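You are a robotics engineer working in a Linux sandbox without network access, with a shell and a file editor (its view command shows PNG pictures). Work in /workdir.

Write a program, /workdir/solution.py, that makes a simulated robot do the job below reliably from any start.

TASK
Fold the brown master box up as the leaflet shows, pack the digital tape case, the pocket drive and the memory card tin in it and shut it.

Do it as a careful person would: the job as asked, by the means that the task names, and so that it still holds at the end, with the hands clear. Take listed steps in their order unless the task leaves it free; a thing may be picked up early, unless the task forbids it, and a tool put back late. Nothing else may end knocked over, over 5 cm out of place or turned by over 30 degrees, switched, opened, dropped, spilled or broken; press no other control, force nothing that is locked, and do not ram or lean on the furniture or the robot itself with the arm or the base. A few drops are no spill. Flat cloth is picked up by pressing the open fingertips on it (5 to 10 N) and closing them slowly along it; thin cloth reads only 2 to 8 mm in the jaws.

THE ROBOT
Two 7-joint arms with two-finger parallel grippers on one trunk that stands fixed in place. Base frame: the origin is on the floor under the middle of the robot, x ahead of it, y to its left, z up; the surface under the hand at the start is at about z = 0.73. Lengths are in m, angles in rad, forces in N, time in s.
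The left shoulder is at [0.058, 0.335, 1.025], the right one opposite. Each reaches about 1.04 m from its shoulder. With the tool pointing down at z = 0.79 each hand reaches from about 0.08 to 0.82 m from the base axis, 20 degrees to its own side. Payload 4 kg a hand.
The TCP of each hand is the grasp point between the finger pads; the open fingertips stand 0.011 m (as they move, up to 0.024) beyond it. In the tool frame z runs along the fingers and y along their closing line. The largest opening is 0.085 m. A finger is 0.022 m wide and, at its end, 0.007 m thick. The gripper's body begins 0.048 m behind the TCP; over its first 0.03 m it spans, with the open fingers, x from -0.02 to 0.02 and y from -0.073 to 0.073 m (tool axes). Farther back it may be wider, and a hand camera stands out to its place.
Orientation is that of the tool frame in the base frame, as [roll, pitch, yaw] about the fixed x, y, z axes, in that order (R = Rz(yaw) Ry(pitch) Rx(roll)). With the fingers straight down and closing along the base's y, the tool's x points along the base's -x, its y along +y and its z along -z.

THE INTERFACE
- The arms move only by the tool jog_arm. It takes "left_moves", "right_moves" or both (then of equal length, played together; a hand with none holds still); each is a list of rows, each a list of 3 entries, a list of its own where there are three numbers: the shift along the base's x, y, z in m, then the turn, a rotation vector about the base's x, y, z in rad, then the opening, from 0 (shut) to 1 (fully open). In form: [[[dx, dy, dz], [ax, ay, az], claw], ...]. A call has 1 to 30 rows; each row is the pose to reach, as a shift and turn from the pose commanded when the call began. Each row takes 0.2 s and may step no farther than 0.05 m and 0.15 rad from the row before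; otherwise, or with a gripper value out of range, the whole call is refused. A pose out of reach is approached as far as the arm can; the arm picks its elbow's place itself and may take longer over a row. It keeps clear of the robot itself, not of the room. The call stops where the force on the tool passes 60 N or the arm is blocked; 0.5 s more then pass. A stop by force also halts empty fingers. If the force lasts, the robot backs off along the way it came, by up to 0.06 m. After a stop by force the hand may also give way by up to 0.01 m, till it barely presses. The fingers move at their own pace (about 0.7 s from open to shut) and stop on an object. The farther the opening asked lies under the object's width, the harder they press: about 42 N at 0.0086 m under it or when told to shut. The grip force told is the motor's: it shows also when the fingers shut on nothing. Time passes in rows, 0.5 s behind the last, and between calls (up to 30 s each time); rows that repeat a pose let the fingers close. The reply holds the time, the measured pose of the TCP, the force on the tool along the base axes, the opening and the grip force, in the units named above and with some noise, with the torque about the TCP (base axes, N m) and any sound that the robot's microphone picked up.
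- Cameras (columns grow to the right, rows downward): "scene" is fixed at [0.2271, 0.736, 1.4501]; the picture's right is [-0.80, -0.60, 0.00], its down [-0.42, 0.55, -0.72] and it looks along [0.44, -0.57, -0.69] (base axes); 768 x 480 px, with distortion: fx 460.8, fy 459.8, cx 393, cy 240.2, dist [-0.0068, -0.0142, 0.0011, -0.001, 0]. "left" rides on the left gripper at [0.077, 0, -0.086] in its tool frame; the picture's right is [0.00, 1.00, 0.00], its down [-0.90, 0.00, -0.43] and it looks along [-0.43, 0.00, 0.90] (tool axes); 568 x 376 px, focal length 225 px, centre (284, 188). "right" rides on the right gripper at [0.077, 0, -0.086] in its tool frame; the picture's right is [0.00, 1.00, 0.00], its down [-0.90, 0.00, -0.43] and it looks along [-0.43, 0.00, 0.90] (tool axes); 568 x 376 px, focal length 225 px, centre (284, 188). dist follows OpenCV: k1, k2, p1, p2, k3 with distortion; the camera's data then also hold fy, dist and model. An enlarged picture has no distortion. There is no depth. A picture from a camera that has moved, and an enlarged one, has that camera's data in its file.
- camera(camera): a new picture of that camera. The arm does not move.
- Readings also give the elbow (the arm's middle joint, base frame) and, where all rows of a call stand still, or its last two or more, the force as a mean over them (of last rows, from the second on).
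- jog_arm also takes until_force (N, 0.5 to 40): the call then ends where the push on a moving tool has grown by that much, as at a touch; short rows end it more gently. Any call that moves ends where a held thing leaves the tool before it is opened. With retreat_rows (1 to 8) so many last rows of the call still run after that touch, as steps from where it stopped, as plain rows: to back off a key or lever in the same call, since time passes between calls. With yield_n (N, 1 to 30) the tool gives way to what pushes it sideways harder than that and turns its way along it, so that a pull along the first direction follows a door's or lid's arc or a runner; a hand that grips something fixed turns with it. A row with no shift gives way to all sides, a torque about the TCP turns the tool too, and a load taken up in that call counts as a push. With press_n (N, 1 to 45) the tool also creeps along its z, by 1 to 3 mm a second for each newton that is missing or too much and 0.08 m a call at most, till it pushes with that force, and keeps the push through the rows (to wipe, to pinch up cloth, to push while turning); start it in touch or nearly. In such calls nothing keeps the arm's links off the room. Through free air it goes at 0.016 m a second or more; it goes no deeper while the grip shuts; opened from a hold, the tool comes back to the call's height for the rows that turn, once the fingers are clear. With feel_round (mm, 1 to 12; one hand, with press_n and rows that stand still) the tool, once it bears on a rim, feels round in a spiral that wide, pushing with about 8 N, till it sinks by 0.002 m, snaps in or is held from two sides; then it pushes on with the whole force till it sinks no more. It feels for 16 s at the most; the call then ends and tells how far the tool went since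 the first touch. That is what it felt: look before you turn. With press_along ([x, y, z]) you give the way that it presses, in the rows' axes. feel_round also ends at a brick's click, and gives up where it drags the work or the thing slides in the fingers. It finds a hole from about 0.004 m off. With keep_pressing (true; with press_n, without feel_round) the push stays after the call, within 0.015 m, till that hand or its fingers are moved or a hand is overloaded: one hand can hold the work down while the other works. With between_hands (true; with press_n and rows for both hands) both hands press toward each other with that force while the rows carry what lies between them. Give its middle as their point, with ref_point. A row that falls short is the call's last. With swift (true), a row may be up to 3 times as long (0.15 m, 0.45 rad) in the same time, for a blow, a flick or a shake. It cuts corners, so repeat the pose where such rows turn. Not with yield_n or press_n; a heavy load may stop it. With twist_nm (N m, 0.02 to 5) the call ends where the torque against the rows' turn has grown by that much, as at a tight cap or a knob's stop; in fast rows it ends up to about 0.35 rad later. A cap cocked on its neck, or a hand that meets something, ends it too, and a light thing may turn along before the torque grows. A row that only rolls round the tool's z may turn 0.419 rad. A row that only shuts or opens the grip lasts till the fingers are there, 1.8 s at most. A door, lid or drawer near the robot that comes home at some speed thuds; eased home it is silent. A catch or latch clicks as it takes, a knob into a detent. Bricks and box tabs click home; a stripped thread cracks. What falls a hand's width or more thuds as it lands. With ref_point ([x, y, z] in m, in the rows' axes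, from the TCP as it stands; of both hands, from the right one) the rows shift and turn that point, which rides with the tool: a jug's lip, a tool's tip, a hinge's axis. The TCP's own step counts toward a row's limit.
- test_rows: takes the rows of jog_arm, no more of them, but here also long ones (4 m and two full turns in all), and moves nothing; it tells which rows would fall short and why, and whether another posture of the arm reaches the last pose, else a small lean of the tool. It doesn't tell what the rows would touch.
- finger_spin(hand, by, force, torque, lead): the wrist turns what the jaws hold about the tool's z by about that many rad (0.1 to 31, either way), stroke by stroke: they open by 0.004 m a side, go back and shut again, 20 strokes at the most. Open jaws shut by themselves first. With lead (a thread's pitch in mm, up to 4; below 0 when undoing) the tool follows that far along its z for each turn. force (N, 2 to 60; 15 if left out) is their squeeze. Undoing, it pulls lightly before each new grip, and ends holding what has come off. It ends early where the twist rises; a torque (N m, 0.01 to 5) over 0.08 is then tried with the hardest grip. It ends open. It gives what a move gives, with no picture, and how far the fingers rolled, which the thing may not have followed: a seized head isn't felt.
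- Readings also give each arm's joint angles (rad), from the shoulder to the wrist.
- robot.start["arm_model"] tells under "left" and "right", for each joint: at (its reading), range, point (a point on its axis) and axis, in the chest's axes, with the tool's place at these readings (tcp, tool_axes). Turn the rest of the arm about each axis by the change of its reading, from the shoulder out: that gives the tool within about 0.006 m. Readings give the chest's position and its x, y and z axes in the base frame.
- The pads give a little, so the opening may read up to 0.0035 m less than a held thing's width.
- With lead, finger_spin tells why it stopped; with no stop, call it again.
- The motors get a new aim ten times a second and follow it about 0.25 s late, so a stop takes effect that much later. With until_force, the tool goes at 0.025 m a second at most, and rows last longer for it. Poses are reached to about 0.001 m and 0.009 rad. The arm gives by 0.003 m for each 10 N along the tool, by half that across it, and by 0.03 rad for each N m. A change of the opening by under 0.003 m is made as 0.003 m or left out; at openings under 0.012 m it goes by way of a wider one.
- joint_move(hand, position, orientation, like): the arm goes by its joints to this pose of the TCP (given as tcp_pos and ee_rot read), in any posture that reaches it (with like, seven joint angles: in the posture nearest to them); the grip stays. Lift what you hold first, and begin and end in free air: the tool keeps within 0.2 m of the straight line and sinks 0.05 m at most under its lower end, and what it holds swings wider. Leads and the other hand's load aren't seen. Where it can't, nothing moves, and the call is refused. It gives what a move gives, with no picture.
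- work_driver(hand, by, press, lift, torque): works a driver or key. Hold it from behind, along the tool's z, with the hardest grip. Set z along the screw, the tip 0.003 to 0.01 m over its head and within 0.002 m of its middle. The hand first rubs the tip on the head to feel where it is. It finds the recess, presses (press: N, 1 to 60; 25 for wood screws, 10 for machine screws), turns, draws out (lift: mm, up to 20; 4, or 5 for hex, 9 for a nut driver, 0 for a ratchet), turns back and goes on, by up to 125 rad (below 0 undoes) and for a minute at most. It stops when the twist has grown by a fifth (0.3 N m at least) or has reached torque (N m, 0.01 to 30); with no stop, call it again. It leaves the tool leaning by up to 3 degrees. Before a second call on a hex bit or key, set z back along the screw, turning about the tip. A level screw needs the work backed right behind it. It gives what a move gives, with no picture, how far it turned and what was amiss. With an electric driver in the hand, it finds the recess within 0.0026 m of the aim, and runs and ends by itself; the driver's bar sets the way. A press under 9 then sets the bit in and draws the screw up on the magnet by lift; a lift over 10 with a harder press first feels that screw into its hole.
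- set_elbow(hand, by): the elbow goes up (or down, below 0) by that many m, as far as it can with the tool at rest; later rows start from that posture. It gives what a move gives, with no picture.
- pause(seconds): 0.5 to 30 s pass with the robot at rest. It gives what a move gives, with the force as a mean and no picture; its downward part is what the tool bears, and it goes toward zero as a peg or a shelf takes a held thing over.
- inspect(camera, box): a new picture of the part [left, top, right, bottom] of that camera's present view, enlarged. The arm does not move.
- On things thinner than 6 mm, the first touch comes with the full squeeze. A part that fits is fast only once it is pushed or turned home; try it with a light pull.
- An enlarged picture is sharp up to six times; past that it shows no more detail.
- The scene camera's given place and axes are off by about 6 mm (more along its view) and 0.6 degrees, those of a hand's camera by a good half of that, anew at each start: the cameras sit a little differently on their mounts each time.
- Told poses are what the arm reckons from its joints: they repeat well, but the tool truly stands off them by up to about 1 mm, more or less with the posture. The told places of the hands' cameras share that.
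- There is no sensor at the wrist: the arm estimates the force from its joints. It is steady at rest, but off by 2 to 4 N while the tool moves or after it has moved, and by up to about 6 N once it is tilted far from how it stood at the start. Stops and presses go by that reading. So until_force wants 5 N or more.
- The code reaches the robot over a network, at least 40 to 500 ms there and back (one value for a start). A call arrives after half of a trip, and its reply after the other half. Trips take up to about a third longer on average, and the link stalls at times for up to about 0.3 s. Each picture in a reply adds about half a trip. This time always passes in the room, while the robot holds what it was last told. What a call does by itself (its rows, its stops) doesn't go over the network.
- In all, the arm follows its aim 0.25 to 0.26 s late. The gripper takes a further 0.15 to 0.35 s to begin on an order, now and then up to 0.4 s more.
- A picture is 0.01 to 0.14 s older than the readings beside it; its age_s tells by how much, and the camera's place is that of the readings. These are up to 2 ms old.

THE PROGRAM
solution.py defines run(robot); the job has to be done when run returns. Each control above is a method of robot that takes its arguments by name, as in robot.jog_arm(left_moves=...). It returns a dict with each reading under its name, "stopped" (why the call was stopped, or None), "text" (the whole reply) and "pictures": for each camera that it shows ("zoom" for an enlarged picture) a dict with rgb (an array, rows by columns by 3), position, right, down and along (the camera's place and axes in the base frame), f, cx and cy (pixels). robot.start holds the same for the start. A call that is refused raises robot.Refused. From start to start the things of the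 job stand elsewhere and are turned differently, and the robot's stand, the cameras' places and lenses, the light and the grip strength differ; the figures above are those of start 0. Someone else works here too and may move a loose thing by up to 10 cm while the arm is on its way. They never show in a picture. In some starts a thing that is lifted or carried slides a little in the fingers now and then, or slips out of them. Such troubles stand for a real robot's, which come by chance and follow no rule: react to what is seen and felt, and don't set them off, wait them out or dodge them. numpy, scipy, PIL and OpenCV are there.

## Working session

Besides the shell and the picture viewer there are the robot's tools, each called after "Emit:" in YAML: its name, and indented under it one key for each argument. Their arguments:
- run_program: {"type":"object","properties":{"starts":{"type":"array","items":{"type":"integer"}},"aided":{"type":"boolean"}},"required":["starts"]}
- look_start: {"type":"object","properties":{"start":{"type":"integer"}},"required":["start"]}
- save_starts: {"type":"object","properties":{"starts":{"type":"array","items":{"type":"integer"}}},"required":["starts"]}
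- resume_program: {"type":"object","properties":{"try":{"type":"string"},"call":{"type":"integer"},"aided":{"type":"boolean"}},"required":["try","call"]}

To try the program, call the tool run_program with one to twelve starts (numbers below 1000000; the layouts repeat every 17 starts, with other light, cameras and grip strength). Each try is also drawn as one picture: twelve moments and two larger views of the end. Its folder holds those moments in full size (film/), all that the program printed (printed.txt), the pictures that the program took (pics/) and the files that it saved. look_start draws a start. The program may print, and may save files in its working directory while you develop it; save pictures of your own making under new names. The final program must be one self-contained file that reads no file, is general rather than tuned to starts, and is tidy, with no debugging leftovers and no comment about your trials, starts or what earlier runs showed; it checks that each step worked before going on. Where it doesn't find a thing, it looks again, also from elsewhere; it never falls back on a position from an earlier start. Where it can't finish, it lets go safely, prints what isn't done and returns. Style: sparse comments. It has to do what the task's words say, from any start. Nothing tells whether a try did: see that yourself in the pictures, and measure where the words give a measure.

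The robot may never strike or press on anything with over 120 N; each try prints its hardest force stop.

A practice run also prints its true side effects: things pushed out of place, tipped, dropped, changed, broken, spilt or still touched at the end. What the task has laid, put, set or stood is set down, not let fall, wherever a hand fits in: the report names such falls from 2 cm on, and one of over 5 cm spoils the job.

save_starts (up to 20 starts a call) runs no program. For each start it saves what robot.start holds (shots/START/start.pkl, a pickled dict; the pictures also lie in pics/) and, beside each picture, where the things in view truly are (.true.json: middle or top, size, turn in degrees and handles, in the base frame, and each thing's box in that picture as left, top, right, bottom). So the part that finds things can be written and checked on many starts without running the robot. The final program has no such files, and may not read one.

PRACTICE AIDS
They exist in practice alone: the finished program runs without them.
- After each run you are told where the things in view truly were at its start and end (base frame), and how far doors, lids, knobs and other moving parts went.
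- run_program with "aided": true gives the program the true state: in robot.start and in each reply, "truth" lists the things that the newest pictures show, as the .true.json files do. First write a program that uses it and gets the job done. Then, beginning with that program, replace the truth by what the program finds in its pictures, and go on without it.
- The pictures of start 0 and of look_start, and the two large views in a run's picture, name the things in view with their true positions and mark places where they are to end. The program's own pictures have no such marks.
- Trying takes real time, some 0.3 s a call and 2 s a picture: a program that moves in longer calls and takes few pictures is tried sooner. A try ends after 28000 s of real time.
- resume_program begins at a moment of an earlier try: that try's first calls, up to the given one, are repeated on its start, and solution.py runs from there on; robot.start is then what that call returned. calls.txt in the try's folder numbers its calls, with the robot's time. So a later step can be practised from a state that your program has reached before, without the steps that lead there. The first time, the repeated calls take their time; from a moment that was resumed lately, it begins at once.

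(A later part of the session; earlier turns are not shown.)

```bash
cd /workdir; cat src/c_vision.py
```

```text
class Picture:
    """A picture with its camera. error holds the camera's shift and turn on its mount, in its own axes, and
    how far its arm stands off the told pose."""

    def __init__(self, camera, data, error):
        self.camera, self.data = camera, data
        self.told = np.array([data["right"], data["down"], data["along"]], float).T
        self.mount(error)
        self.rgb = cv2.GaussianBlur(np.asarray(data["rgb"], np.float32), (0, 0), 0.7)
        red, green, blue = cv2.split(cv2.GaussianBlur(self.rgb, (0, 0), 0.8) + 2)
        table = (green > 1.1 * red) & (green > 0.98 * blue) & (green > 14)
        cloth = [np.median(channel[table]) for channel in (red, green, blue)] if table.any() else (54, 72, 56)
        # Colours are judged against the green table top, which takes out the camera's colour cast.
        self.redness = np.log(red / green * cloth[1] / cloth[0])
        self.blueness = np.log(blue / green * cloth[1] / cloth[2])
        self.brightness = green / cloth[1]
        self.warmth = self.rgb[..., 0] - self.rgb[..., 1] * cloth[0] / cloth[1]
        card = (np.abs(self.redness - 0.58) < 0.22) & (np.abs(self.blueness + 0.26) < 0.29) & (red > 28)
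        self.card = (card | (red > 250) & (green > 200)).astype(np.float32)
        self.table = (table & (self.redness < 0.19) & (self.blueness < 0.25)).astype(np.float32)

    def mount(self, error):
        self.position = np.multiply(self.data["position"], 1000) + self.told @ error[:3] + error[6:]
        self.axes = self.told @ cv2.Rodrigues(np.radians(error[3:6]))[0]

    def project(self, points):
        """Pixel places of points; NaN for those behind the camera."""
        seen = (points - self.position) @ self.axes
        depth = np.where(seen[..., 2] > 15, seen[..., 2], np.nan)
        x, y = seen[..., 0] / depth, seen[..., 1] / depth
        if "dist" in self.data:
            k1, k2, p1, p2, k3 = self.data["dist"]
            r2 = np.minimum(x * x + y * y, 2.0)
            gain = 1 + r2 * (k1 + r2 * (k2 + r2 * k3))
            x, y = x * gain + 2 * p1 * x * y + p2 * (r2 + 2 * x * x), y * gain + p1 * (r2 + 2 * y * y) + 2 * p2 * x * y
        data = self.data
        return np.stack([data["cx"] - 0.5 + data["f"] * x, data["cy"] - 0.5 + data.get("fy", data["f"]) * y], -1)

    def inside(self, pixels, margin=3):
        height, width = self.card.shape
        return ((pixels >= margin) & (pixels <= (width - 1 - margin, height - 1 - margin))).all(-1)

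    def on_plane(self, image, points):
        return sample(image, self.project(points))


def sample(image, pixels):
    pixels = np.nan_to_num(pixels, nan=-9).clip(-9, 9999).astype(np.float32)
    return cv2.remap(image, pixels if pixels.ndim == 3 else pixels[None], None, cv2.INTER_LINEAR)[
        slice(None) if pixels.ndim == 3 else 0]


def edge_points(box):
    """The outline samples of all panels in the world: points, directions along the outline, panel normals."""
    placed = box.placements()
    points = [SAMPLES[name][0] @ placed[name][0].T + placed[name][1] for name in PANELS]
    along = [SAMPLES[name][1] @ placed[name][0].T for name in PANELS]
    normals = [np.broadcast_to(placed[name][0][:, 2], p.shape) for name, p in zip(PANELS, points)]
    return np.vstack(points), np.vstack(along), np.vstack(normals)


def draw_box(box, project, shape):
    mask = np.zeros(shape, np.uint8)
    for name, (axes, origin) in box.placements().items():
        if name is not None:
            rim = np.vstack([SAMPLES[name][0], SAMPLES[name][2]])
            pixels = project(np.vstack([rim + EZ * CARD / 2, rim - EZ * CARD / 2]) @ axes.T + origin)
            pixels = pixels[np.isfinite(pixels[:, 0])].clip(-8000, 8000)
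            if len(pixels) > 2:
                cv2.fillConvexPoly(mask, cv2.convexHull(np.round(pixels * 8).astype(np.int32)), 1, shift=3)
    return mask


def match_outline(picture, box, search):
    """Pairs the box's outline with card edges within search pixels.
    Returns the samples' numbers and faces, the edges' pixels and normals, and how many were looked for."""
    points, along, normals = edge_points(box)
    middle = picture.project(points)
    tangent = picture.project(points + along) - middle
    across = tangent[:, ::-1] * (1, -1) / np.maximum(np.linalg.norm(tangent, axis=1, keepdims=True), 1e-9)
    index = np.tile(np.arange(len(points)), 2)
    across = np.vstack([across, -across])
    face = np.sign(((picture.project(points + normals) - middle)[index] * across).sum(1)) * CARD / 2
    pixels = picture.project(points[index] + normals[index] * face[:, None])
    cover = draw_box(box, picture.project, picture.card.shape).astype(np.float32)
    free = picture.inside(pixels, 5)
    for gap in (2.0, 4.5):
        free &= sample(cover, pixels + across * gap) < 0.2
    index, face, pixels, across = index[free], face[free], pixels[free], across[free]
    if not len(index):
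        return index, face, pixels, across, 0
    offsets = np.arange(-search - 3, search + 3.1, 0.5)
    line = pixels[:, None] + across[:, None] * offsets[:, None]
    warmth, table, card = (sample(image, line) for image in (picture.warmth, picture.table, picture.card))
    drop = warmth[:, 4:-8] - warmth[:, 8:-4]
    floor = (table.max(1, keepdims=True) < 0.5) & (warmth[:, 12:] < 0.6 * warmth[:, :-12]) & (drop > 15)
    valid = (np.maximum(card[:, :-12], card[:, 3:-9]) > 0.6) & ((table[:, 12:] > 0.6) | floor) & (drop > 4)
    valid[:, [0, -1]] = False
    valid[:, 1:-1] &= (drop[:, 1:-1] >= drop[:, :-2]) & (drop[:, 1:-1] > drop[:, 2:])
    best = np.argmax(valid * drop / (1 + (offsets[6:-6] / search) ** 2), axis=1)
    rows = np.flatnonzero(valid.any(1))
    before, peak, after = (drop[rows, best[rows] + k] for k in (-1, 0, 1))
    offset = offsets[6:-6][best[rows]] + 0.25 * (before - after) / (before - 2 * peak + after)
    return index[rows], face[rows], pixels[rows] + across[rows] * offset[:, None], across[rows], len(index)


def fit_box(pictures, box, slack, errors=None, searches=(10, 6, 3, 2)):
    """Fits the box's outline to the pictures. slack names what may change, with its likely size; errors, if
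    given, holds the cameras' mount errors, which are then fitted too.
    Returns the box, the share and number of outline points that match, and each value's uncertainty."""
    cameras = sorted({picture.camera for picture in pictures}) if errors is not None else []
    prior = np.array(list(slack.values()) + [s for camera in cameras for s in MOUNT_SLACK[camera]], float)
    values = np.array([0.0] * len(slack) + [e for camera in cameras for e in errors[camera]])

    def apply(values):
        for picture in pictures if cameras else ():
            at = len(slack) + 9 * cameras.index(picture.camera)
            errors[picture.camera] = values[at:at + 9].copy()
            picture.mount(errors[picture.camera])
        return box.changed(dict(zip(slack, values)))

    def misses(values):
        points, _, normals = edge_points(apply(values))
        return np.nan_to_num(np.concatenate([
            ((picture.project(points[index] + normals[index] * face[:, None]) - pixels) * across).sum(1)
            for picture, (index, face, pixels, across, _) in zip(pictures, matches)]))

    for search in searches:
        now = apply(values)
        matches = [match_outline(picture, now, search) for picture in pictures]
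        miss = misses(values)
        slope = np.array([(misses(values + 0.05 * e) - miss) / 0.05 for e in np.eye(len(values))]).T
        step = np.zeros(len(values))
        for scale in (search / 2, search / 3, search / 4, search / 4):
            weight = 1 / (1 + ((miss + slope @ step) / scale) ** 2) ** 2
            normal = slope.T @ (slope * weight[:, None]) + np.diag(prior ** -2)
            step = -np.linalg.solve(normal, slope.T @ (weight * miss) + values * prior ** -2)
        values = values + step
    matched = int((np.abs(misses(values)) < 1.0).sum())
    share = matched / max(1, sum(match[4] for match in matches))
    return apply(values), share, matched, dict(zip(slack, np.sqrt(np.diag(np.linalg.inv(normal)))))


MOUNT_SLACK = dict.fromkeys(SHOULDER, [4] * 3 + [0.4] * 3 + [1.5] * 3) | {"scene": [7, 7, 12] + [0.7] * 3 + [0.1] * 3}
CELL = 4.0
GRID = np.stack(np.meshgrid(np.arange(100, 1150, CELL), np.arange(-650, 950, CELL), indexing="ij"), -1)


def plan_view(picture, image, z):
    return picture.on_plane(image, np.dstack([GRID, np.full(GRID.shape[:2], z)]))


def bare_table(pictures):
    return (np.max([plan_view(picture, picture.table, TABLE_Z) for picture in pictures], 0) > 0.6).astype(np.uint8)


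def room_in(free):
    return cv2.distanceTransform(free, cv2.DIST_L2, 5) * CELL


def search_box(pictures, box, yaws):
    """The best match of the box's shadow, at any place and at these headings, with the card in the pictures."""
    half, best = 95, (-np.inf, box)
    views = [plan_view(picture, picture.card - picture.table, box.z) for picture in pictures]
    views = [cv2.copyMakeBorder(view, *[half] * 4, cv2.BORDER_CONSTANT) for view in views]
    for yaw in yaws:
        score, guess = 0, Box(box.x, box.y, yaw, box.z, box.angles)
        for picture, view in zip(pictures, views):
            def shadow(points, eye=picture.position):
                ground = eye + (points - eye) * ((eye[2] - box.z) / np.maximum(eye[2] - points[:, 2:], 20))
                return ((ground[:, :2] - (box.x, box.y)) / CELL + half)[:, ::-1]
            shape = draw_box(guess, shadow, (2 * half + 1, 2 * half + 1))
            pattern = 2.0 * shape - cv2.dilate(shape, np.ones((13, 13))) - 0.6 * cv2.erode(shape, np.ones((13, 13)))
            score = score + cv2.matchTemplate(view, pattern.astype(np.float32), cv2.TM_CCORR)
        cell = np.unravel_index(np.argmax(score), score.shape)
        if score[cell] > best[0]:
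            best = score[cell], Box(*GRID[cell], yaw, box.z, box.angles)
    return best[1]


def outline_off_card(picture, box):
    """How many outline points have bare table on their inner side."""
    points = edge_points(box)[0]
    cover = cv2.erode(draw_box(box, picture.project, picture.card.shape), np.ones((5, 5))).astype(np.float32)
    inner = [picture.project(points + step) for step in (8 * EX, -8 * EX, 8 * EY, -8 * EY)]
    return int(np.any([(sample(cover, p) > 0.9) & (sample(picture.table, p) > 0.9) for p in inner], 0).sum())


def crease_scores(picture, box, name, angles):
    """How well the panel's cut edges agree with edges in the picture, at each angle of its crease."""
    _, point, out, _ = PANELS[name]
    points, along, _ = SAMPLES[name]
    free = (points[:, :2] - point) @ out > 12
    shade = np.log(picture.rgb + 12)
    scores = []
    for angle in angles:
        axes, origin = box.changed({name: angle - box.angles[name]}).placements()[name]
        strength = []
        for face in (-CARD / 2, CARD / 2):
            rim = (points[free] + EZ * face) @ axes.T + origin
            pixels = picture.project(rim)
            tangent = picture.project(rim + along[free] @ axes.T) - pixels
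            across = 0.8 * tangent[:, ::-1] * (1, -1) / np.maximum(np.linalg.norm(tangent, axis=1, keepdims=True), 1e-9)
            step = np.linalg.norm(sample(shade, pixels + across) - sample(shade, pixels - across), axis=1)
            strength.append(np.tanh(step / 0.3) * picture.inside(pixels))
        scores.append(np.mean(strength))
    return np.array(scores)


class Item:
    def __init__(self, name, length, width, colour, slot, heading):
        self.name, self.length, self.width, self.colour = name, length, width, colour
        self.slot, self.heading = slot, heading


ITEM_HEIGHT = 16.0
ITEMS = [Item("digital tape case", 80, 56, "grey", (0, 48), 0),
         Item("pocket drive", 76, 48, "blue", (-32, -26), 90),
         Item("memory card tin", 60, 40, "red", (35, -26), 90)]


def item_masks(picture, item):
    """Masks that may show the item's rim, and one for its middle."""
    redness, blueness = picture.redness, picture.blueness
    red = (redness + blueness > 0.58) & (redness > 0.47) & (picture.warmth > 18)
    blue = (blueness - redness > 0.12) & (blueness > 0.28)
    greys = [(blueness - redness > limit) & (redness > 0.17) & ~red & ~blue for limit in (-0.2, -0.32, -0.45)]
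    dark = (picture.brightness < 0.9) & (redness > 0.12) & (blueness > -0.15) & ~blue
    pale = greys[2] & (picture.brightness > 1.1)
    masks = {"red": [red, red | pale], "blue": [blue, blue | pale],
             "grey": [*(grey | dark for grey in greys), dark, pale]}[item.colour]
    return [mask.astype(np.float32) for mask in masks]


def item_scores(picture, item, grid, cell, z, yaws):
    """For each heading and place, how clearly all four sides of the item stand out."""
    points = np.dstack([grid, np.full(grid.shape[:2], z + ITEM_HEIGHT / 2)])
    *rims, middle = (picture.on_plane(mask, points) for mask in item_masks(picture, item))
    half = int(62 / cell)
    offsets = np.stack(np.meshgrid(*[np.arange(-half, half + 1) * cell] * 2, indexing="ij"), -1)

    def mean(image, zone):
        return cv2.filter2D(image, -1, zone.astype(np.float32), borderType=cv2.BORDER_CONSTANT)

    def band(depth, low, high, span):
        zone = np.clip(np.minimum(depth - low, high - depth) / cell + 0.5, 0, 1) * span
        return zone / zone.sum()

    scores = []
    for yaw in yaws:
        local = offsets @ yawed(yaw)[:2, :2]
        depths = [size / 2 - sign * local[..., k] for k, size in enumerate((item.length, item.width)) for sign in (-1, 1)]
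        spans = [np.minimum(*depths[2:]) > 4] * 2 + [np.minimum(*depths[:2]) > 4] * 2
        steps = [band(depth, 0, 5, span) - band(depth, -9, 0, span) for depth, span in zip(depths, spans)]
        sides = np.array([[mean(rim, step) for step in steps] for rim in rims])
        contrast = (0.6 * sides.mean(1) + 0.4 * sides.min(1)).max(0)
        scores.append(contrast * np.minimum(1.6 * mean(middle, band(np.min(depths, 0), 6, 99, 1)), 1))
    return np.array(scores)


def search_item(pictures, item, within):
    """The place where the pictures agree best on the item (X along it), and how well."""
    yaws = np.arange(-90, 90, 10)
    views = np.array([item_scores(picture, item, GRID, CELL, TABLE_Z + 5, yaws) for picture in pictures])
    views = np.sort(np.array([[cv2.dilate(score, np.ones((5, 5))) + score / 4 for score in view] for view in views]), 0)
    score = (views[-1] + views[-2]) / 2.5 * within
    k, *cell = np.unravel_index(np.argmax(score), score.shape)
    return Frame(*GRID[tuple(cell)], yaws[k], TABLE_Z + 5), score.max()


def refine_item(picture, item, near):
    """The item's place from a close picture, and how well it matches."""
    for cell, extent, turns in ((3.0, 40, np.arange(-40, 41, 8)), (1.0, 72, np.arange(-6, 7, 1.5))):
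        grid = np.stack(np.meshgrid(*[np.arange(-extent, extent + 1) * cell] * 2, indexing="ij"), -1) + (near.x, near.y)
        score = item_scores(picture, item, grid, cell, near.z, near.yaw + turns)
        smooth = np.array([cv2.GaussianBlur(one, (0, 0), 1.5 / cell) for one in score])
        k, *at = np.unravel_index(np.argmax(smooth), smooth.shape)
        near = Frame(*grid[tuple(at)], near.yaw + turns[k], near.z)
    return near, score.max()
```

```bash
cd /workdir; sed -n 1,390p src/d_job.py
```

```text
FAR_SIDE, NEAR_SIDE = ("side", 1), ("side", -1)
EARS = [("ear", 1, -1), ("ear", 1, 1), ("ear", -1, 1), ("ear", -1, -1)]
WINGS = [("wing", 1), ("wing", -1)]
BACK_CREASE = np.array([86.5, 1.5])
WALL_TOP = 57.0


class Grip:
    """A way to hold an item: the hand's yaw in the item's frame, its lean away from its camera and across."""

    def __init__(self, item, yaw, along, across):
        self.yaw, self.along, self.across = yaw, along, across
        self.size = item.length if yaw % 180 else item.width
        self.opening = min(self.size + 20, FULL_OPENING)
        self.plain = self.size == item.width and along < 10

    def heading(self, place):
        return wrapped(place.yaw + self.yaw + 140) - 140

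    def cost(self, place):
        heading = self.heading(place)
        return (abs(self.along) + 2 * abs(self.across) + 40 * (not self.plain) + abs(heading + 30) / 30
                + 99 * (heading < -295))

    def overhang(self):
        """How far the lowest corner of the fingers lies under the middle of their tips."""
        return np.radians(11 * abs(self.along) + self.opening / 2 * abs(self.across))

    def pose(self, place, opening, extra=None):
        """For taking the item; with extra, for setting it down, leaning by that much more toward the shoulder."""
        toward = place.local(SHOULDER[RIGHT])[:2]
        side = self.across * unit(self.yaw + 90) if extra is None else extra * toward / np.linalg.norm(toward)
        return place.hand((0, 0, 0), self.heading(place) - place.yaw, opening, self.along * unit(self.yaw) + side)


def rectangle(length, width):
    return np.array([(sx * length / 2, sy * width / 2, 0) for sx in (-1, 1) for sy in (-1, 1)])


class Job:
    def __init__(self, robot):
        self.robot = robot
        self.arms = Arms(robot)
        self.errors = {camera: np.zeros(9) for camera in MOUNT_SLACK}
        self.box = None
        self.holding = set()
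        self.last_bent = None
        self.loaded = False
        self.places = {}

    # Seeing

    def take(self, camera):
        if camera in SHOULDER and camera not in self.holding:
            self.arms.settle(camera)
        return Picture(camera, self.robot.camera(camera=camera)["pictures"][camera], self.errors[camera])

    def try_fit(self, pictures, box, creases):
        """The fitted box and its merit, or None and 0."""
        slack = dict(x=8, y=8, yaw=3) | {name: 5 for name in creases}
        box, _, matched, doubt = fit_box(pictures, box, slack)
        wrong = sum(outline_off_card(picture, box) for picture in pictures)
        good = matched > 40 and wrong < 0.2 * matched and max(doubt["x"], doubt["y"], 3 * doubt["yaw"]) < 1.0
        return (box, matched - wrong) if good else (None, 0)

    def look(self, *cameras, creases=(), shapes=({},)):
        """Finds the box again, in the best fitting of these shapes. Returns how far it has moved."""
        def best(guesses, creases):
            return max((self.try_fit(pictures, guess, creases) for guess in guesses), key=lambda fit: fit[1])[0]

        guesses = [Box(self.box.x, self.box.y, self.box.yaw, TABLE_Z, self.box.angles | shape) for shape in shapes]
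        pictures = [self.take(camera) for camera in cameras]
        box = best(guesses, creases) if len(shapes) == 1 else None
        if box is None:
            pictures += [self.take(camera) for camera in self.errors if camera not in cameras]
            box = best(guesses, creases)
        if box is None:
            if self.last_bent and len(shapes) == 1:
                guesses += [self.box.changed({self.last_bent: angle - self.box.angles[self.last_bent]})
                            for angle in (0, 30, 60, 85)]
            yaws = self.box.yaw + np.arange(-45, 46, 5)
            guesses += [search_box(pictures, guess, yaws) for guess in guesses]
            box = best(guesses, {*creases, *(name for name, angle in self.box.angles.items() if angle)})
        if box is None:
            raise Failed("the box can't be made out")
        moved = np.hypot(box.x - self.box.x, box.y - self.box.y) + 3 * abs(box.yaw - self.box.yaw)
        self.box = box
        return moved

    def hover(self, hand, pose, *creases):
        """Goes to pose(), which follows the box, and looks, till the box is where it was thought to be."""
        for _ in range(3):
            self.go(hand, pose(), hold=1)
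            moved = self.look(hand, creases=creases)
            if moved < 15:
                return
            if moved > 30 and self.holding:
                break
        raise Failed("the box doesn't stay in place")

    def measure(self, hand, name, low, high):
        """The angle at which the crease rests. One view alone can leave two answers, so all cameras are asked."""
        def scan(pictures, angles):
            scores = sum(crease_scores(picture, self.box, name, angles) for picture in pictures)
            self.box.angles[name] = angles[np.argmax(scores)]

        pictures = [self.take(hand)] + [self.take(camera) for camera in self.errors if camera != hand]
        scan(pictures, np.arange(low, high + 0.1))
        self.box = self.try_fit(pictures[:1], self.box, [name])[0] or self.box
        scan(pictures[:1], np.round(self.box.angles[name]) + np.arange(-7.0, 8))
        return self.box.angles[name]

    def survey(self):
        """Finds the blank, the cameras' mount errors and the free part of the table."""
        loose = dict(x=30, y=30, yaw=8)
        for hand in SHOULDER:
            self.arms.untwist(hand)
        self.errors = {camera: np.zeros(9) for camera in MOUNT_SLACK}
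        pictures = [self.take(camera) for camera in self.errors]
        box = search_box(pictures, Box(550, 200, 0), range(-180, 180, 6))
        box = fit_box(pictures, box, loose, dict(self.errors), (14, 10, 6, 3))[0]
        view = Frame(np.clip(box.x, 450, 600), np.clip(box.y, 100, 260), 0)
        for left, right in (((0, 190, 210, 90, 0, 0), (0, -230, 190, 35, 0, -15)),
                            ((0, 200, 150, 180, 0, 22), (0, -110, 150, 0, 0, -28)),
                            ((0, 190, 190, 270, 0, 0), (0, -190, 230, -80, -10, -15)),
                            ((-40, 230, 150, 250, 0, 0), (-40, -90, 150, -170, -12, -18))):
            self.arms.move_both({hand: [view.hand(p[:3], p[3], FULL_OPENING, p[4:])]
                                 for hand, p in ((LEFT, left), (RIGHT, right))}, hold=1)
            pictures += [self.take(LEFT), self.take(RIGHT)]
        box, share, matched, _ = fit_box(pictures, box, loose, self.errors, (10, 6, 3, 2, 2))
        wrong = max(outline_off_card(picture, box) for picture in pictures)
        print('  share %.2f n %d wrong %d' % (share, matched, wrong), end='')
        if share < 0.7 or matched < 400 or wrong > 20:
            raise Failed("the blank can't be made out")
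        self.box = box
        bare = bare_table(pictures)
        columns = np.abs(GRID[0, :, 1] - box.y) < 450
        nearest = GRID[np.argmax(cv2.erode(bare, np.ones((3, 3)))[:, columns], 0), 0, 0] - CELL
        self.edge = np.percentile(nearest[nearest > GRID[0, 0, 0]], 30)
        free = bare | cv2.dilate(self.footprint(box), np.ones((3, 3))) | (GRID[..., 0] < self.edge + 12)
        self.room = room_in(cv2.morphologyEx(free, cv2.MORPH_CLOSE, np.ones((3, 3))))
        for hand in SHOULDER:
            self.arms.offset[hand][:2] = self.errors[hand][6:8]
            self.arms.settle(hand)

    @staticmethod
    def footprint(box):
        return draw_box(box, lambda points: ((points[:, :2] - GRID[0, 0]) / CELL)[:, ::-1], GRID.shape[:2])

    def clearance(self, box, x, y, yaw):
        points = edge_points(Box(x, y, yaw, box.z, box.angles))[0]
        return sample(self.room, ((points[:, :2] - GRID[0, 0]) / CELL)[:, ::-1]).min()

    def free_place(self, least_y, margin):
        """Where the box, square to the robot, is in reach of both hands and clear of other things."""
        x = max(500, self.edge + (180 if self.edge < 375 else 85))
        places = [(x + dx, y) for y in range(least_y, 330, 5) for dx in (0, -15, 15, 30)
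                  if abs(x + dx - self.edge - 153) > 25]
        return max(places, key=lambda p: 10 * min(self.clearance(self.box, *p, 0), margin) - p[1] - abs(p[0] - x))

    # Moving

    def go(self, hand, *path, **options):
        ended = self.arms.move(hand, *path, **options)
        if ended in ("blocked", "reach"):
            raise Failed(f"the {hand} hand " + ("is blocked" if ended == "blocked" else "can't reach"))
        return ended

    def reaching(self, hand, frame, tip, yaw, opening=0.0, lean=(0, 0)):
        """Like frame.hand, but leaning further toward the shoulder where the arm would be too short."""
        toward = (frame.local(SHOULDER[hand]) - tip)[:2]
        for extra in range(0, 46, 3):
            pose = frame.hand(tip, yaw, opening, lean + extra * toward / np.linalg.norm(toward))
            if in_reach(hand, pose):
                break
        return pose

    def hold(self, hand, spot, yaw, lean, force, drag=(0, 0), inward=0.3, creases=()):
        """Presses on the box at spot with shut fingers, and stays so."""
        def above(height):
            return self.reaching(hand, self.box, np.add(spot, (0, 0, height)), yaw, 0, lean)

        self.hover(hand, lambda: above(100), *creases)
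        self.go(hand, above(6), hold=1)
        toward = (SHOULDER[hand] - self.box.world(spot)) * (1, 1, 0)
        along = inward * toward / np.linalg.norm(toward) - EZ + yawed(self.box.yaw) @ (*drag, 0)
        self.holding.add(hand)
        self.go(hand, self.arms.aim[hand], hold=6, press_n=force, keep_pressing=True,
                press_along=(along / np.linalg.norm(along)).tolist())
        if self.arms.force(hand)[2] < 0.5 * force:
            raise Failed("the box can't be held down")

    def release(self, hand, height=100, unload=40):
        self.arms.settle(hand)
        start = self.arms.aim[hand]
        self.go(hand, shifted(start, unload * EZ), step=20, hold=1)
        self.holding.discard(hand)
        self.arms.settle(hand)
        self.go(hand, shifted(start, height * EZ))

    def tip_height(self, hand, finger=None):
        """Height over the table of the fingertip that lies toward finger."""
        pose = self.arms.pose(hand)
        axes = tool_axes(pose)
        side = 0 if finger is None else np.sign(axes[:, 1] @ yawed(self.box.yaw) @ (*finger, 0))
        return (pose[:3] + axes @ (0, side * pose[6] / 2, finger_reach(pose[6])))[2] - self.box.z

    # Step 1: the blank flat and square in front of the robot

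    def lay_out(self):
        """Slides the blank with one finger near each end; fingers nearer its middle can't turn it."""
        def finger(hand, frame, height, ahead):
            tip = frame.world((*spots[hand], height)) + ahead
            away = np.degrees(np.arctan2(*(tip - SHOULDER[hand])[1::-1]))
            yaw = away + (180 if hand == LEFT else -180)
            pose = self.reaching(hand, Frame(0, 0, 0, 0), tip, yaw)
            return shifted(pose, 11 * np.radians(np.hypot(*pose[3:5])) * EZ)

        def slide(frames, height=None, beyond=0.0, **options):
            paths = {}
            for hand, depth in ((LEFT, -1), (RIGHT, -5)):
                way = frames[-1].world((*spots[hand], 0)) - self.box.world((*spots[hand], 0))
                ahead = way * min(1, beyond / max(np.linalg.norm(way), 1e-9))
                paths[hand] = [finger(hand, frame, height or depth, ahead * (i + 1) / len(frames))
                               for i, frame in enumerate(frames)]
            if self.arms.move_both(paths, hold=1, **options):
                raise Failed("the blank can't be slid into place")

        goal = np.array([*self.free_place(170, 38), 0.0])
        for _ in range(8):
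            spots = {hand: (np.clip(self.edge + 110 - self.box.world((0, y, 0))[0], -55, 55), y)
                     for hand, y in ((LEFT, 322), (RIGHT, -172))}
            slide([self.box], 120)
            if self.look(LEFT, RIGHT) > 15:
                continue
            start = np.array([self.box.x, self.box.y, self.box.yaw])
            if (np.abs(goal - start) < (8, 6, 2)).all():
                return
            paths = [np.vstack([np.linspace(start, start + (*unit(start[2] + 90) * back, 0), 4)[1:],
                                np.linspace(start + (*unit(start[2] + 90) * back, 0), goal, 9)[1:]])
                     for back in (0, 20, 40, 60)]
            path = max(paths, key=lambda path: min(20, *(self.clearance(self.box, *p) for p in path[2:])))
            slide([self.box], 12)
            slide([self.box], step=6)
            slide([Frame(*p) for p in path], beyond=5, step=10)
            slide([Frame(*goal)], 10, beyond=5, step=30)
            self.box = Box(*goal)
        raise Failed("the blank can't be slid into place")

    # Folding a panel that lies on the table: one finger hooks its edge and takes it round the crease

    def bend(self, hand, name, along, top, yaw, length, seconds=6.0, opening=68.0, end_opening=68.0, end_lean=6.0):
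        _, point, out, _ = PANELS[name]
        out = np.array(out, float)
        crease = np.add(point, along)
        radius = length - 9

        def at(r, z, lean=6.0, width=opening):
            return self.box.hand((*(crease + out * r), z), yaw, width, out * lean, out)

        def arc(angle):
            (c, s), up = unit(angle), np.interp(angle, (45, 90), (0, 1))
            return at(radius * c + up * 1.5 * s, radius * s + up * 1.5 * (1 - c) + (1 - up) * floor,
                      np.interp(angle, (80, 150), (6, end_lean)), np.interp(angle, (70, 120), (opening, end_opening)))

        self.hover(hand, lambda: at(length + 10, 85))
        start, floor, self.last_bent = self.box.angles[name], 0.0, name
        if start < 30:
            self.go(hand, at(length + 8, 8), hold=1)
            on_table = self.go(hand, at(length + 8, -5), until_force=5) and self.tip_height(hand, out) > -3
            floor = self.tip_height(hand, out) if on_table else -5.0
            if on_table and start < 8:
                self.go(hand, at(length + 8, floor + 0.3), at(length + 3, floor), at(radius, floor - 0.5), step=5)
                self.go(hand, *map(arc, range(4, 41, 4)))
                self.go(hand, at(length + 2, 26), at(length + 8, 15), at(length + 8, floor + 2),
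                        at(length + 8, floor + 0.2), step=20)
            self.go(hand, at(length + 3, floor), at(radius, floor), step=5)
            start = 5
        else:
            start -= 25
            self.go(hand, at(length + 10, radius * unit(start)[1]))
        self.go(hand, *map(arc, [*np.arange(start, top - 1, 6), top]), hold=1)
        self.arms.wait(seconds)
        if top > 100:
            self.go(hand, *map(arc, np.arange(top - 10, 90, -10)), at(22, length - 6, 6, min(opening, end_opening + 20)),
                    at(22, length + 30, 6, min(opening, end_opening + 20)), at(-130, length + 55), hold=1)
        else:
            self.go(hand, at(length, 0.6 * length), at(length + 12, 0.5 * length), step=20)
            self.go(hand, at(length + 12, 85), hold=1)

    def crease(self, hand, name, along, top, most, wanted, **style):
        """Bends the panel, again and further if need be, till it rests at the wanted angle."""
        for _ in range(4):
            if self.box.angles[name] >= wanted:
                return
            self.bend(hand, name, along, top, **style)
            rest = self.measure(hand, name, -5, 108)
            if rest > 0.4 * top:
                top = min(most, top + 1.6 * (wanted + 3 - rest))
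        if rest < wanted:
            raise Failed(f"the {label(name)} doesn't stay folded")

    # Step 2

    def raise_sides(self):
        self.go(LEFT, self.box.hand((60, 200, 130), 270, 68))
        self.hold(RIGHT, (0, -45, CARD), 0, (0, -28), 30)
        for name in (FAR_SIDE, NEAR_SIDE):
            self.crease(LEFT, name, (0, 25), 154, 165, 81, yaw=270, length=52.5)
        self.release(RIGHT)

    # Step 3: each ear is taken between the fingers and rolled round its crease

    def turn_ear(self, name, top):
        _, sx, sy = name
        sense, first_yaw = sx * sy, 90 if sx * sy > 0 else 270
        slant = turn((0, 3 * sx, 0))

        def at(angle, opening, z=35):
            tip = (sx * 96.5, sy * 83.5, 1.5) + slant @ (yawed(sense * angle) @ (0, 38 * sy, 0) + EZ * z)
            return self.box.hand(tip, first_yaw + sense * angle, opening, (3 * sx, 0))

        start, self.last_bent = self.box.angles[name] - 5, name
        self.hover(LEFT, lambda: at(start, 36, 90))
        self.go(LEFT, at(start, 36))
        self.go(LEFT, at(start, 4.5), hold=3)
        self.go(LEFT, *[at(angle, 4.5) for angle in np.arange(top, start, -7.5)[::-1]], hold=1)
        self.arms.wait(6)
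        self.go(LEFT, *[at(angle, 4.5) for angle in np.linspace(top, 88, 9)[1:]], *[at(88, 14)] * 3, at(88, 14, 90), hold=1)

    def turn_ears(self):
        self.hold(RIGHT, (50, -178, CARD), 0, (0, -35), 12)
        for name in EARS:
            top = 143
            for _ in range(3):
                if self.box.angles[name] < 77:
                    self.turn_ear(name, top)
                    rest = self.measure(LEFT, name, -15, 110)
                    top = min(155, top + 1.6 * (84 - rest)) if rest > 55 else top
            if self.box.angles[name] < 77:
                raise Failed(f"the {label(name)} doesn't stay folded")
        self.release(RIGHT)

    # Steps 4 and 5

    def lift_front(self):
        if self.box.angles["inner"] > 12:
            return
        self.go(RIGHT, self.box.hand((50, -260, 110), 0, 56, (0, -20)))
        self.hold(LEFT, (-15, -125, CARD), 180, (0, 30), 30, drag=(0, -0.2))
        for _ in range(3):
            self.bend(RIGHT, "inner", (53, 2.7), 65, yaw=0, length=57.5, seconds=1, opening=56, end_opening=56)
            if self.measure(RIGHT, "inner", -5, 60) > 12:
                break
        else:
            raise Failed("the front wall can't be lifted")
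        self.go(RIGHT, self.box.hand((30, -230, 85), 0, 0, (0, -20)))
        self.release(LEFT)

    def roll_front(self):
        """Pushes the front wall upright, takes the inner wall over the ears and pinches the two together."""
        def at(y, z, lean, opening, x=0):
            return self.box.hand((x, y, z), 0, opening, (0, -lean), (0, 1))

        def plough(angle):
            lean = np.interp(angle, (17, 90), (35, 15))
            rim = (-86.5, 1.5) + 109 * unit(180 - angle)
            return at(*(rim - 16 * unit(90 + lean) - 11 * unit(lean)), lean, 0)

        if self.box.angles["front"]:
            shapes = [dict(front=front, top=top, inner=inner)
                      for front, top, inner in ((3, 20, 3), (25, 25, 6), (45, 25, 10), (50, 38, 70), (90, 88, 91))]
            self.look(LEFT, creases=("front", "inner"), shapes=shapes)
            if self.box.angles["front"] > 80:
                return
        self.hold(LEFT, (0, 55, CARD), 180, (0, 30), 25)
        self.hover(RIGHT, lambda: at(-215, 85, 20, 0))
        self.box.angles["front"] = max(self.box.angles["front"], 1)
        if self.box.angles["inner"] > 55:
            self.go(RIGHT, at(-170, 100, 35, 52), at(-105, 72, 35, 52), hold=1)
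            self.go(RIGHT, at(-52, 77, 35, 52), at(-44, 58, 12, 52), step=5, hold=1)
        else:
            self.go(RIGHT, at(-215, 50, 20, 0), at(-215, 30, 35, 0), hold=1)
            self.go(RIGHT, at(-212, 5, 35, 0), at(-197, 5, 35, 0), step=10)
            self.go(RIGHT, *map(plough, range(15, 91, 5)), hold=1)
            self.go(RIGHT, at(-73, 87, 15, 25), at(-53, 79, 14, 52), at(-46, 68, 13, 52), at(-44, 58, 12, 52),
                    step=5, hold=1)
        self.box.angles.update(front=50, top=38, inner=70)
        self.go(RIGHT, at(-45, 48, 10, 45), at(-49, 39, 8, 39.5), at(-55, 31, 6, 33), at(-61.2, 26, 4, 27), step=4, hold=1)
        self.go(RIGHT, at(-72.4, 21.3, 0, 16), step=3, hold=2)
```

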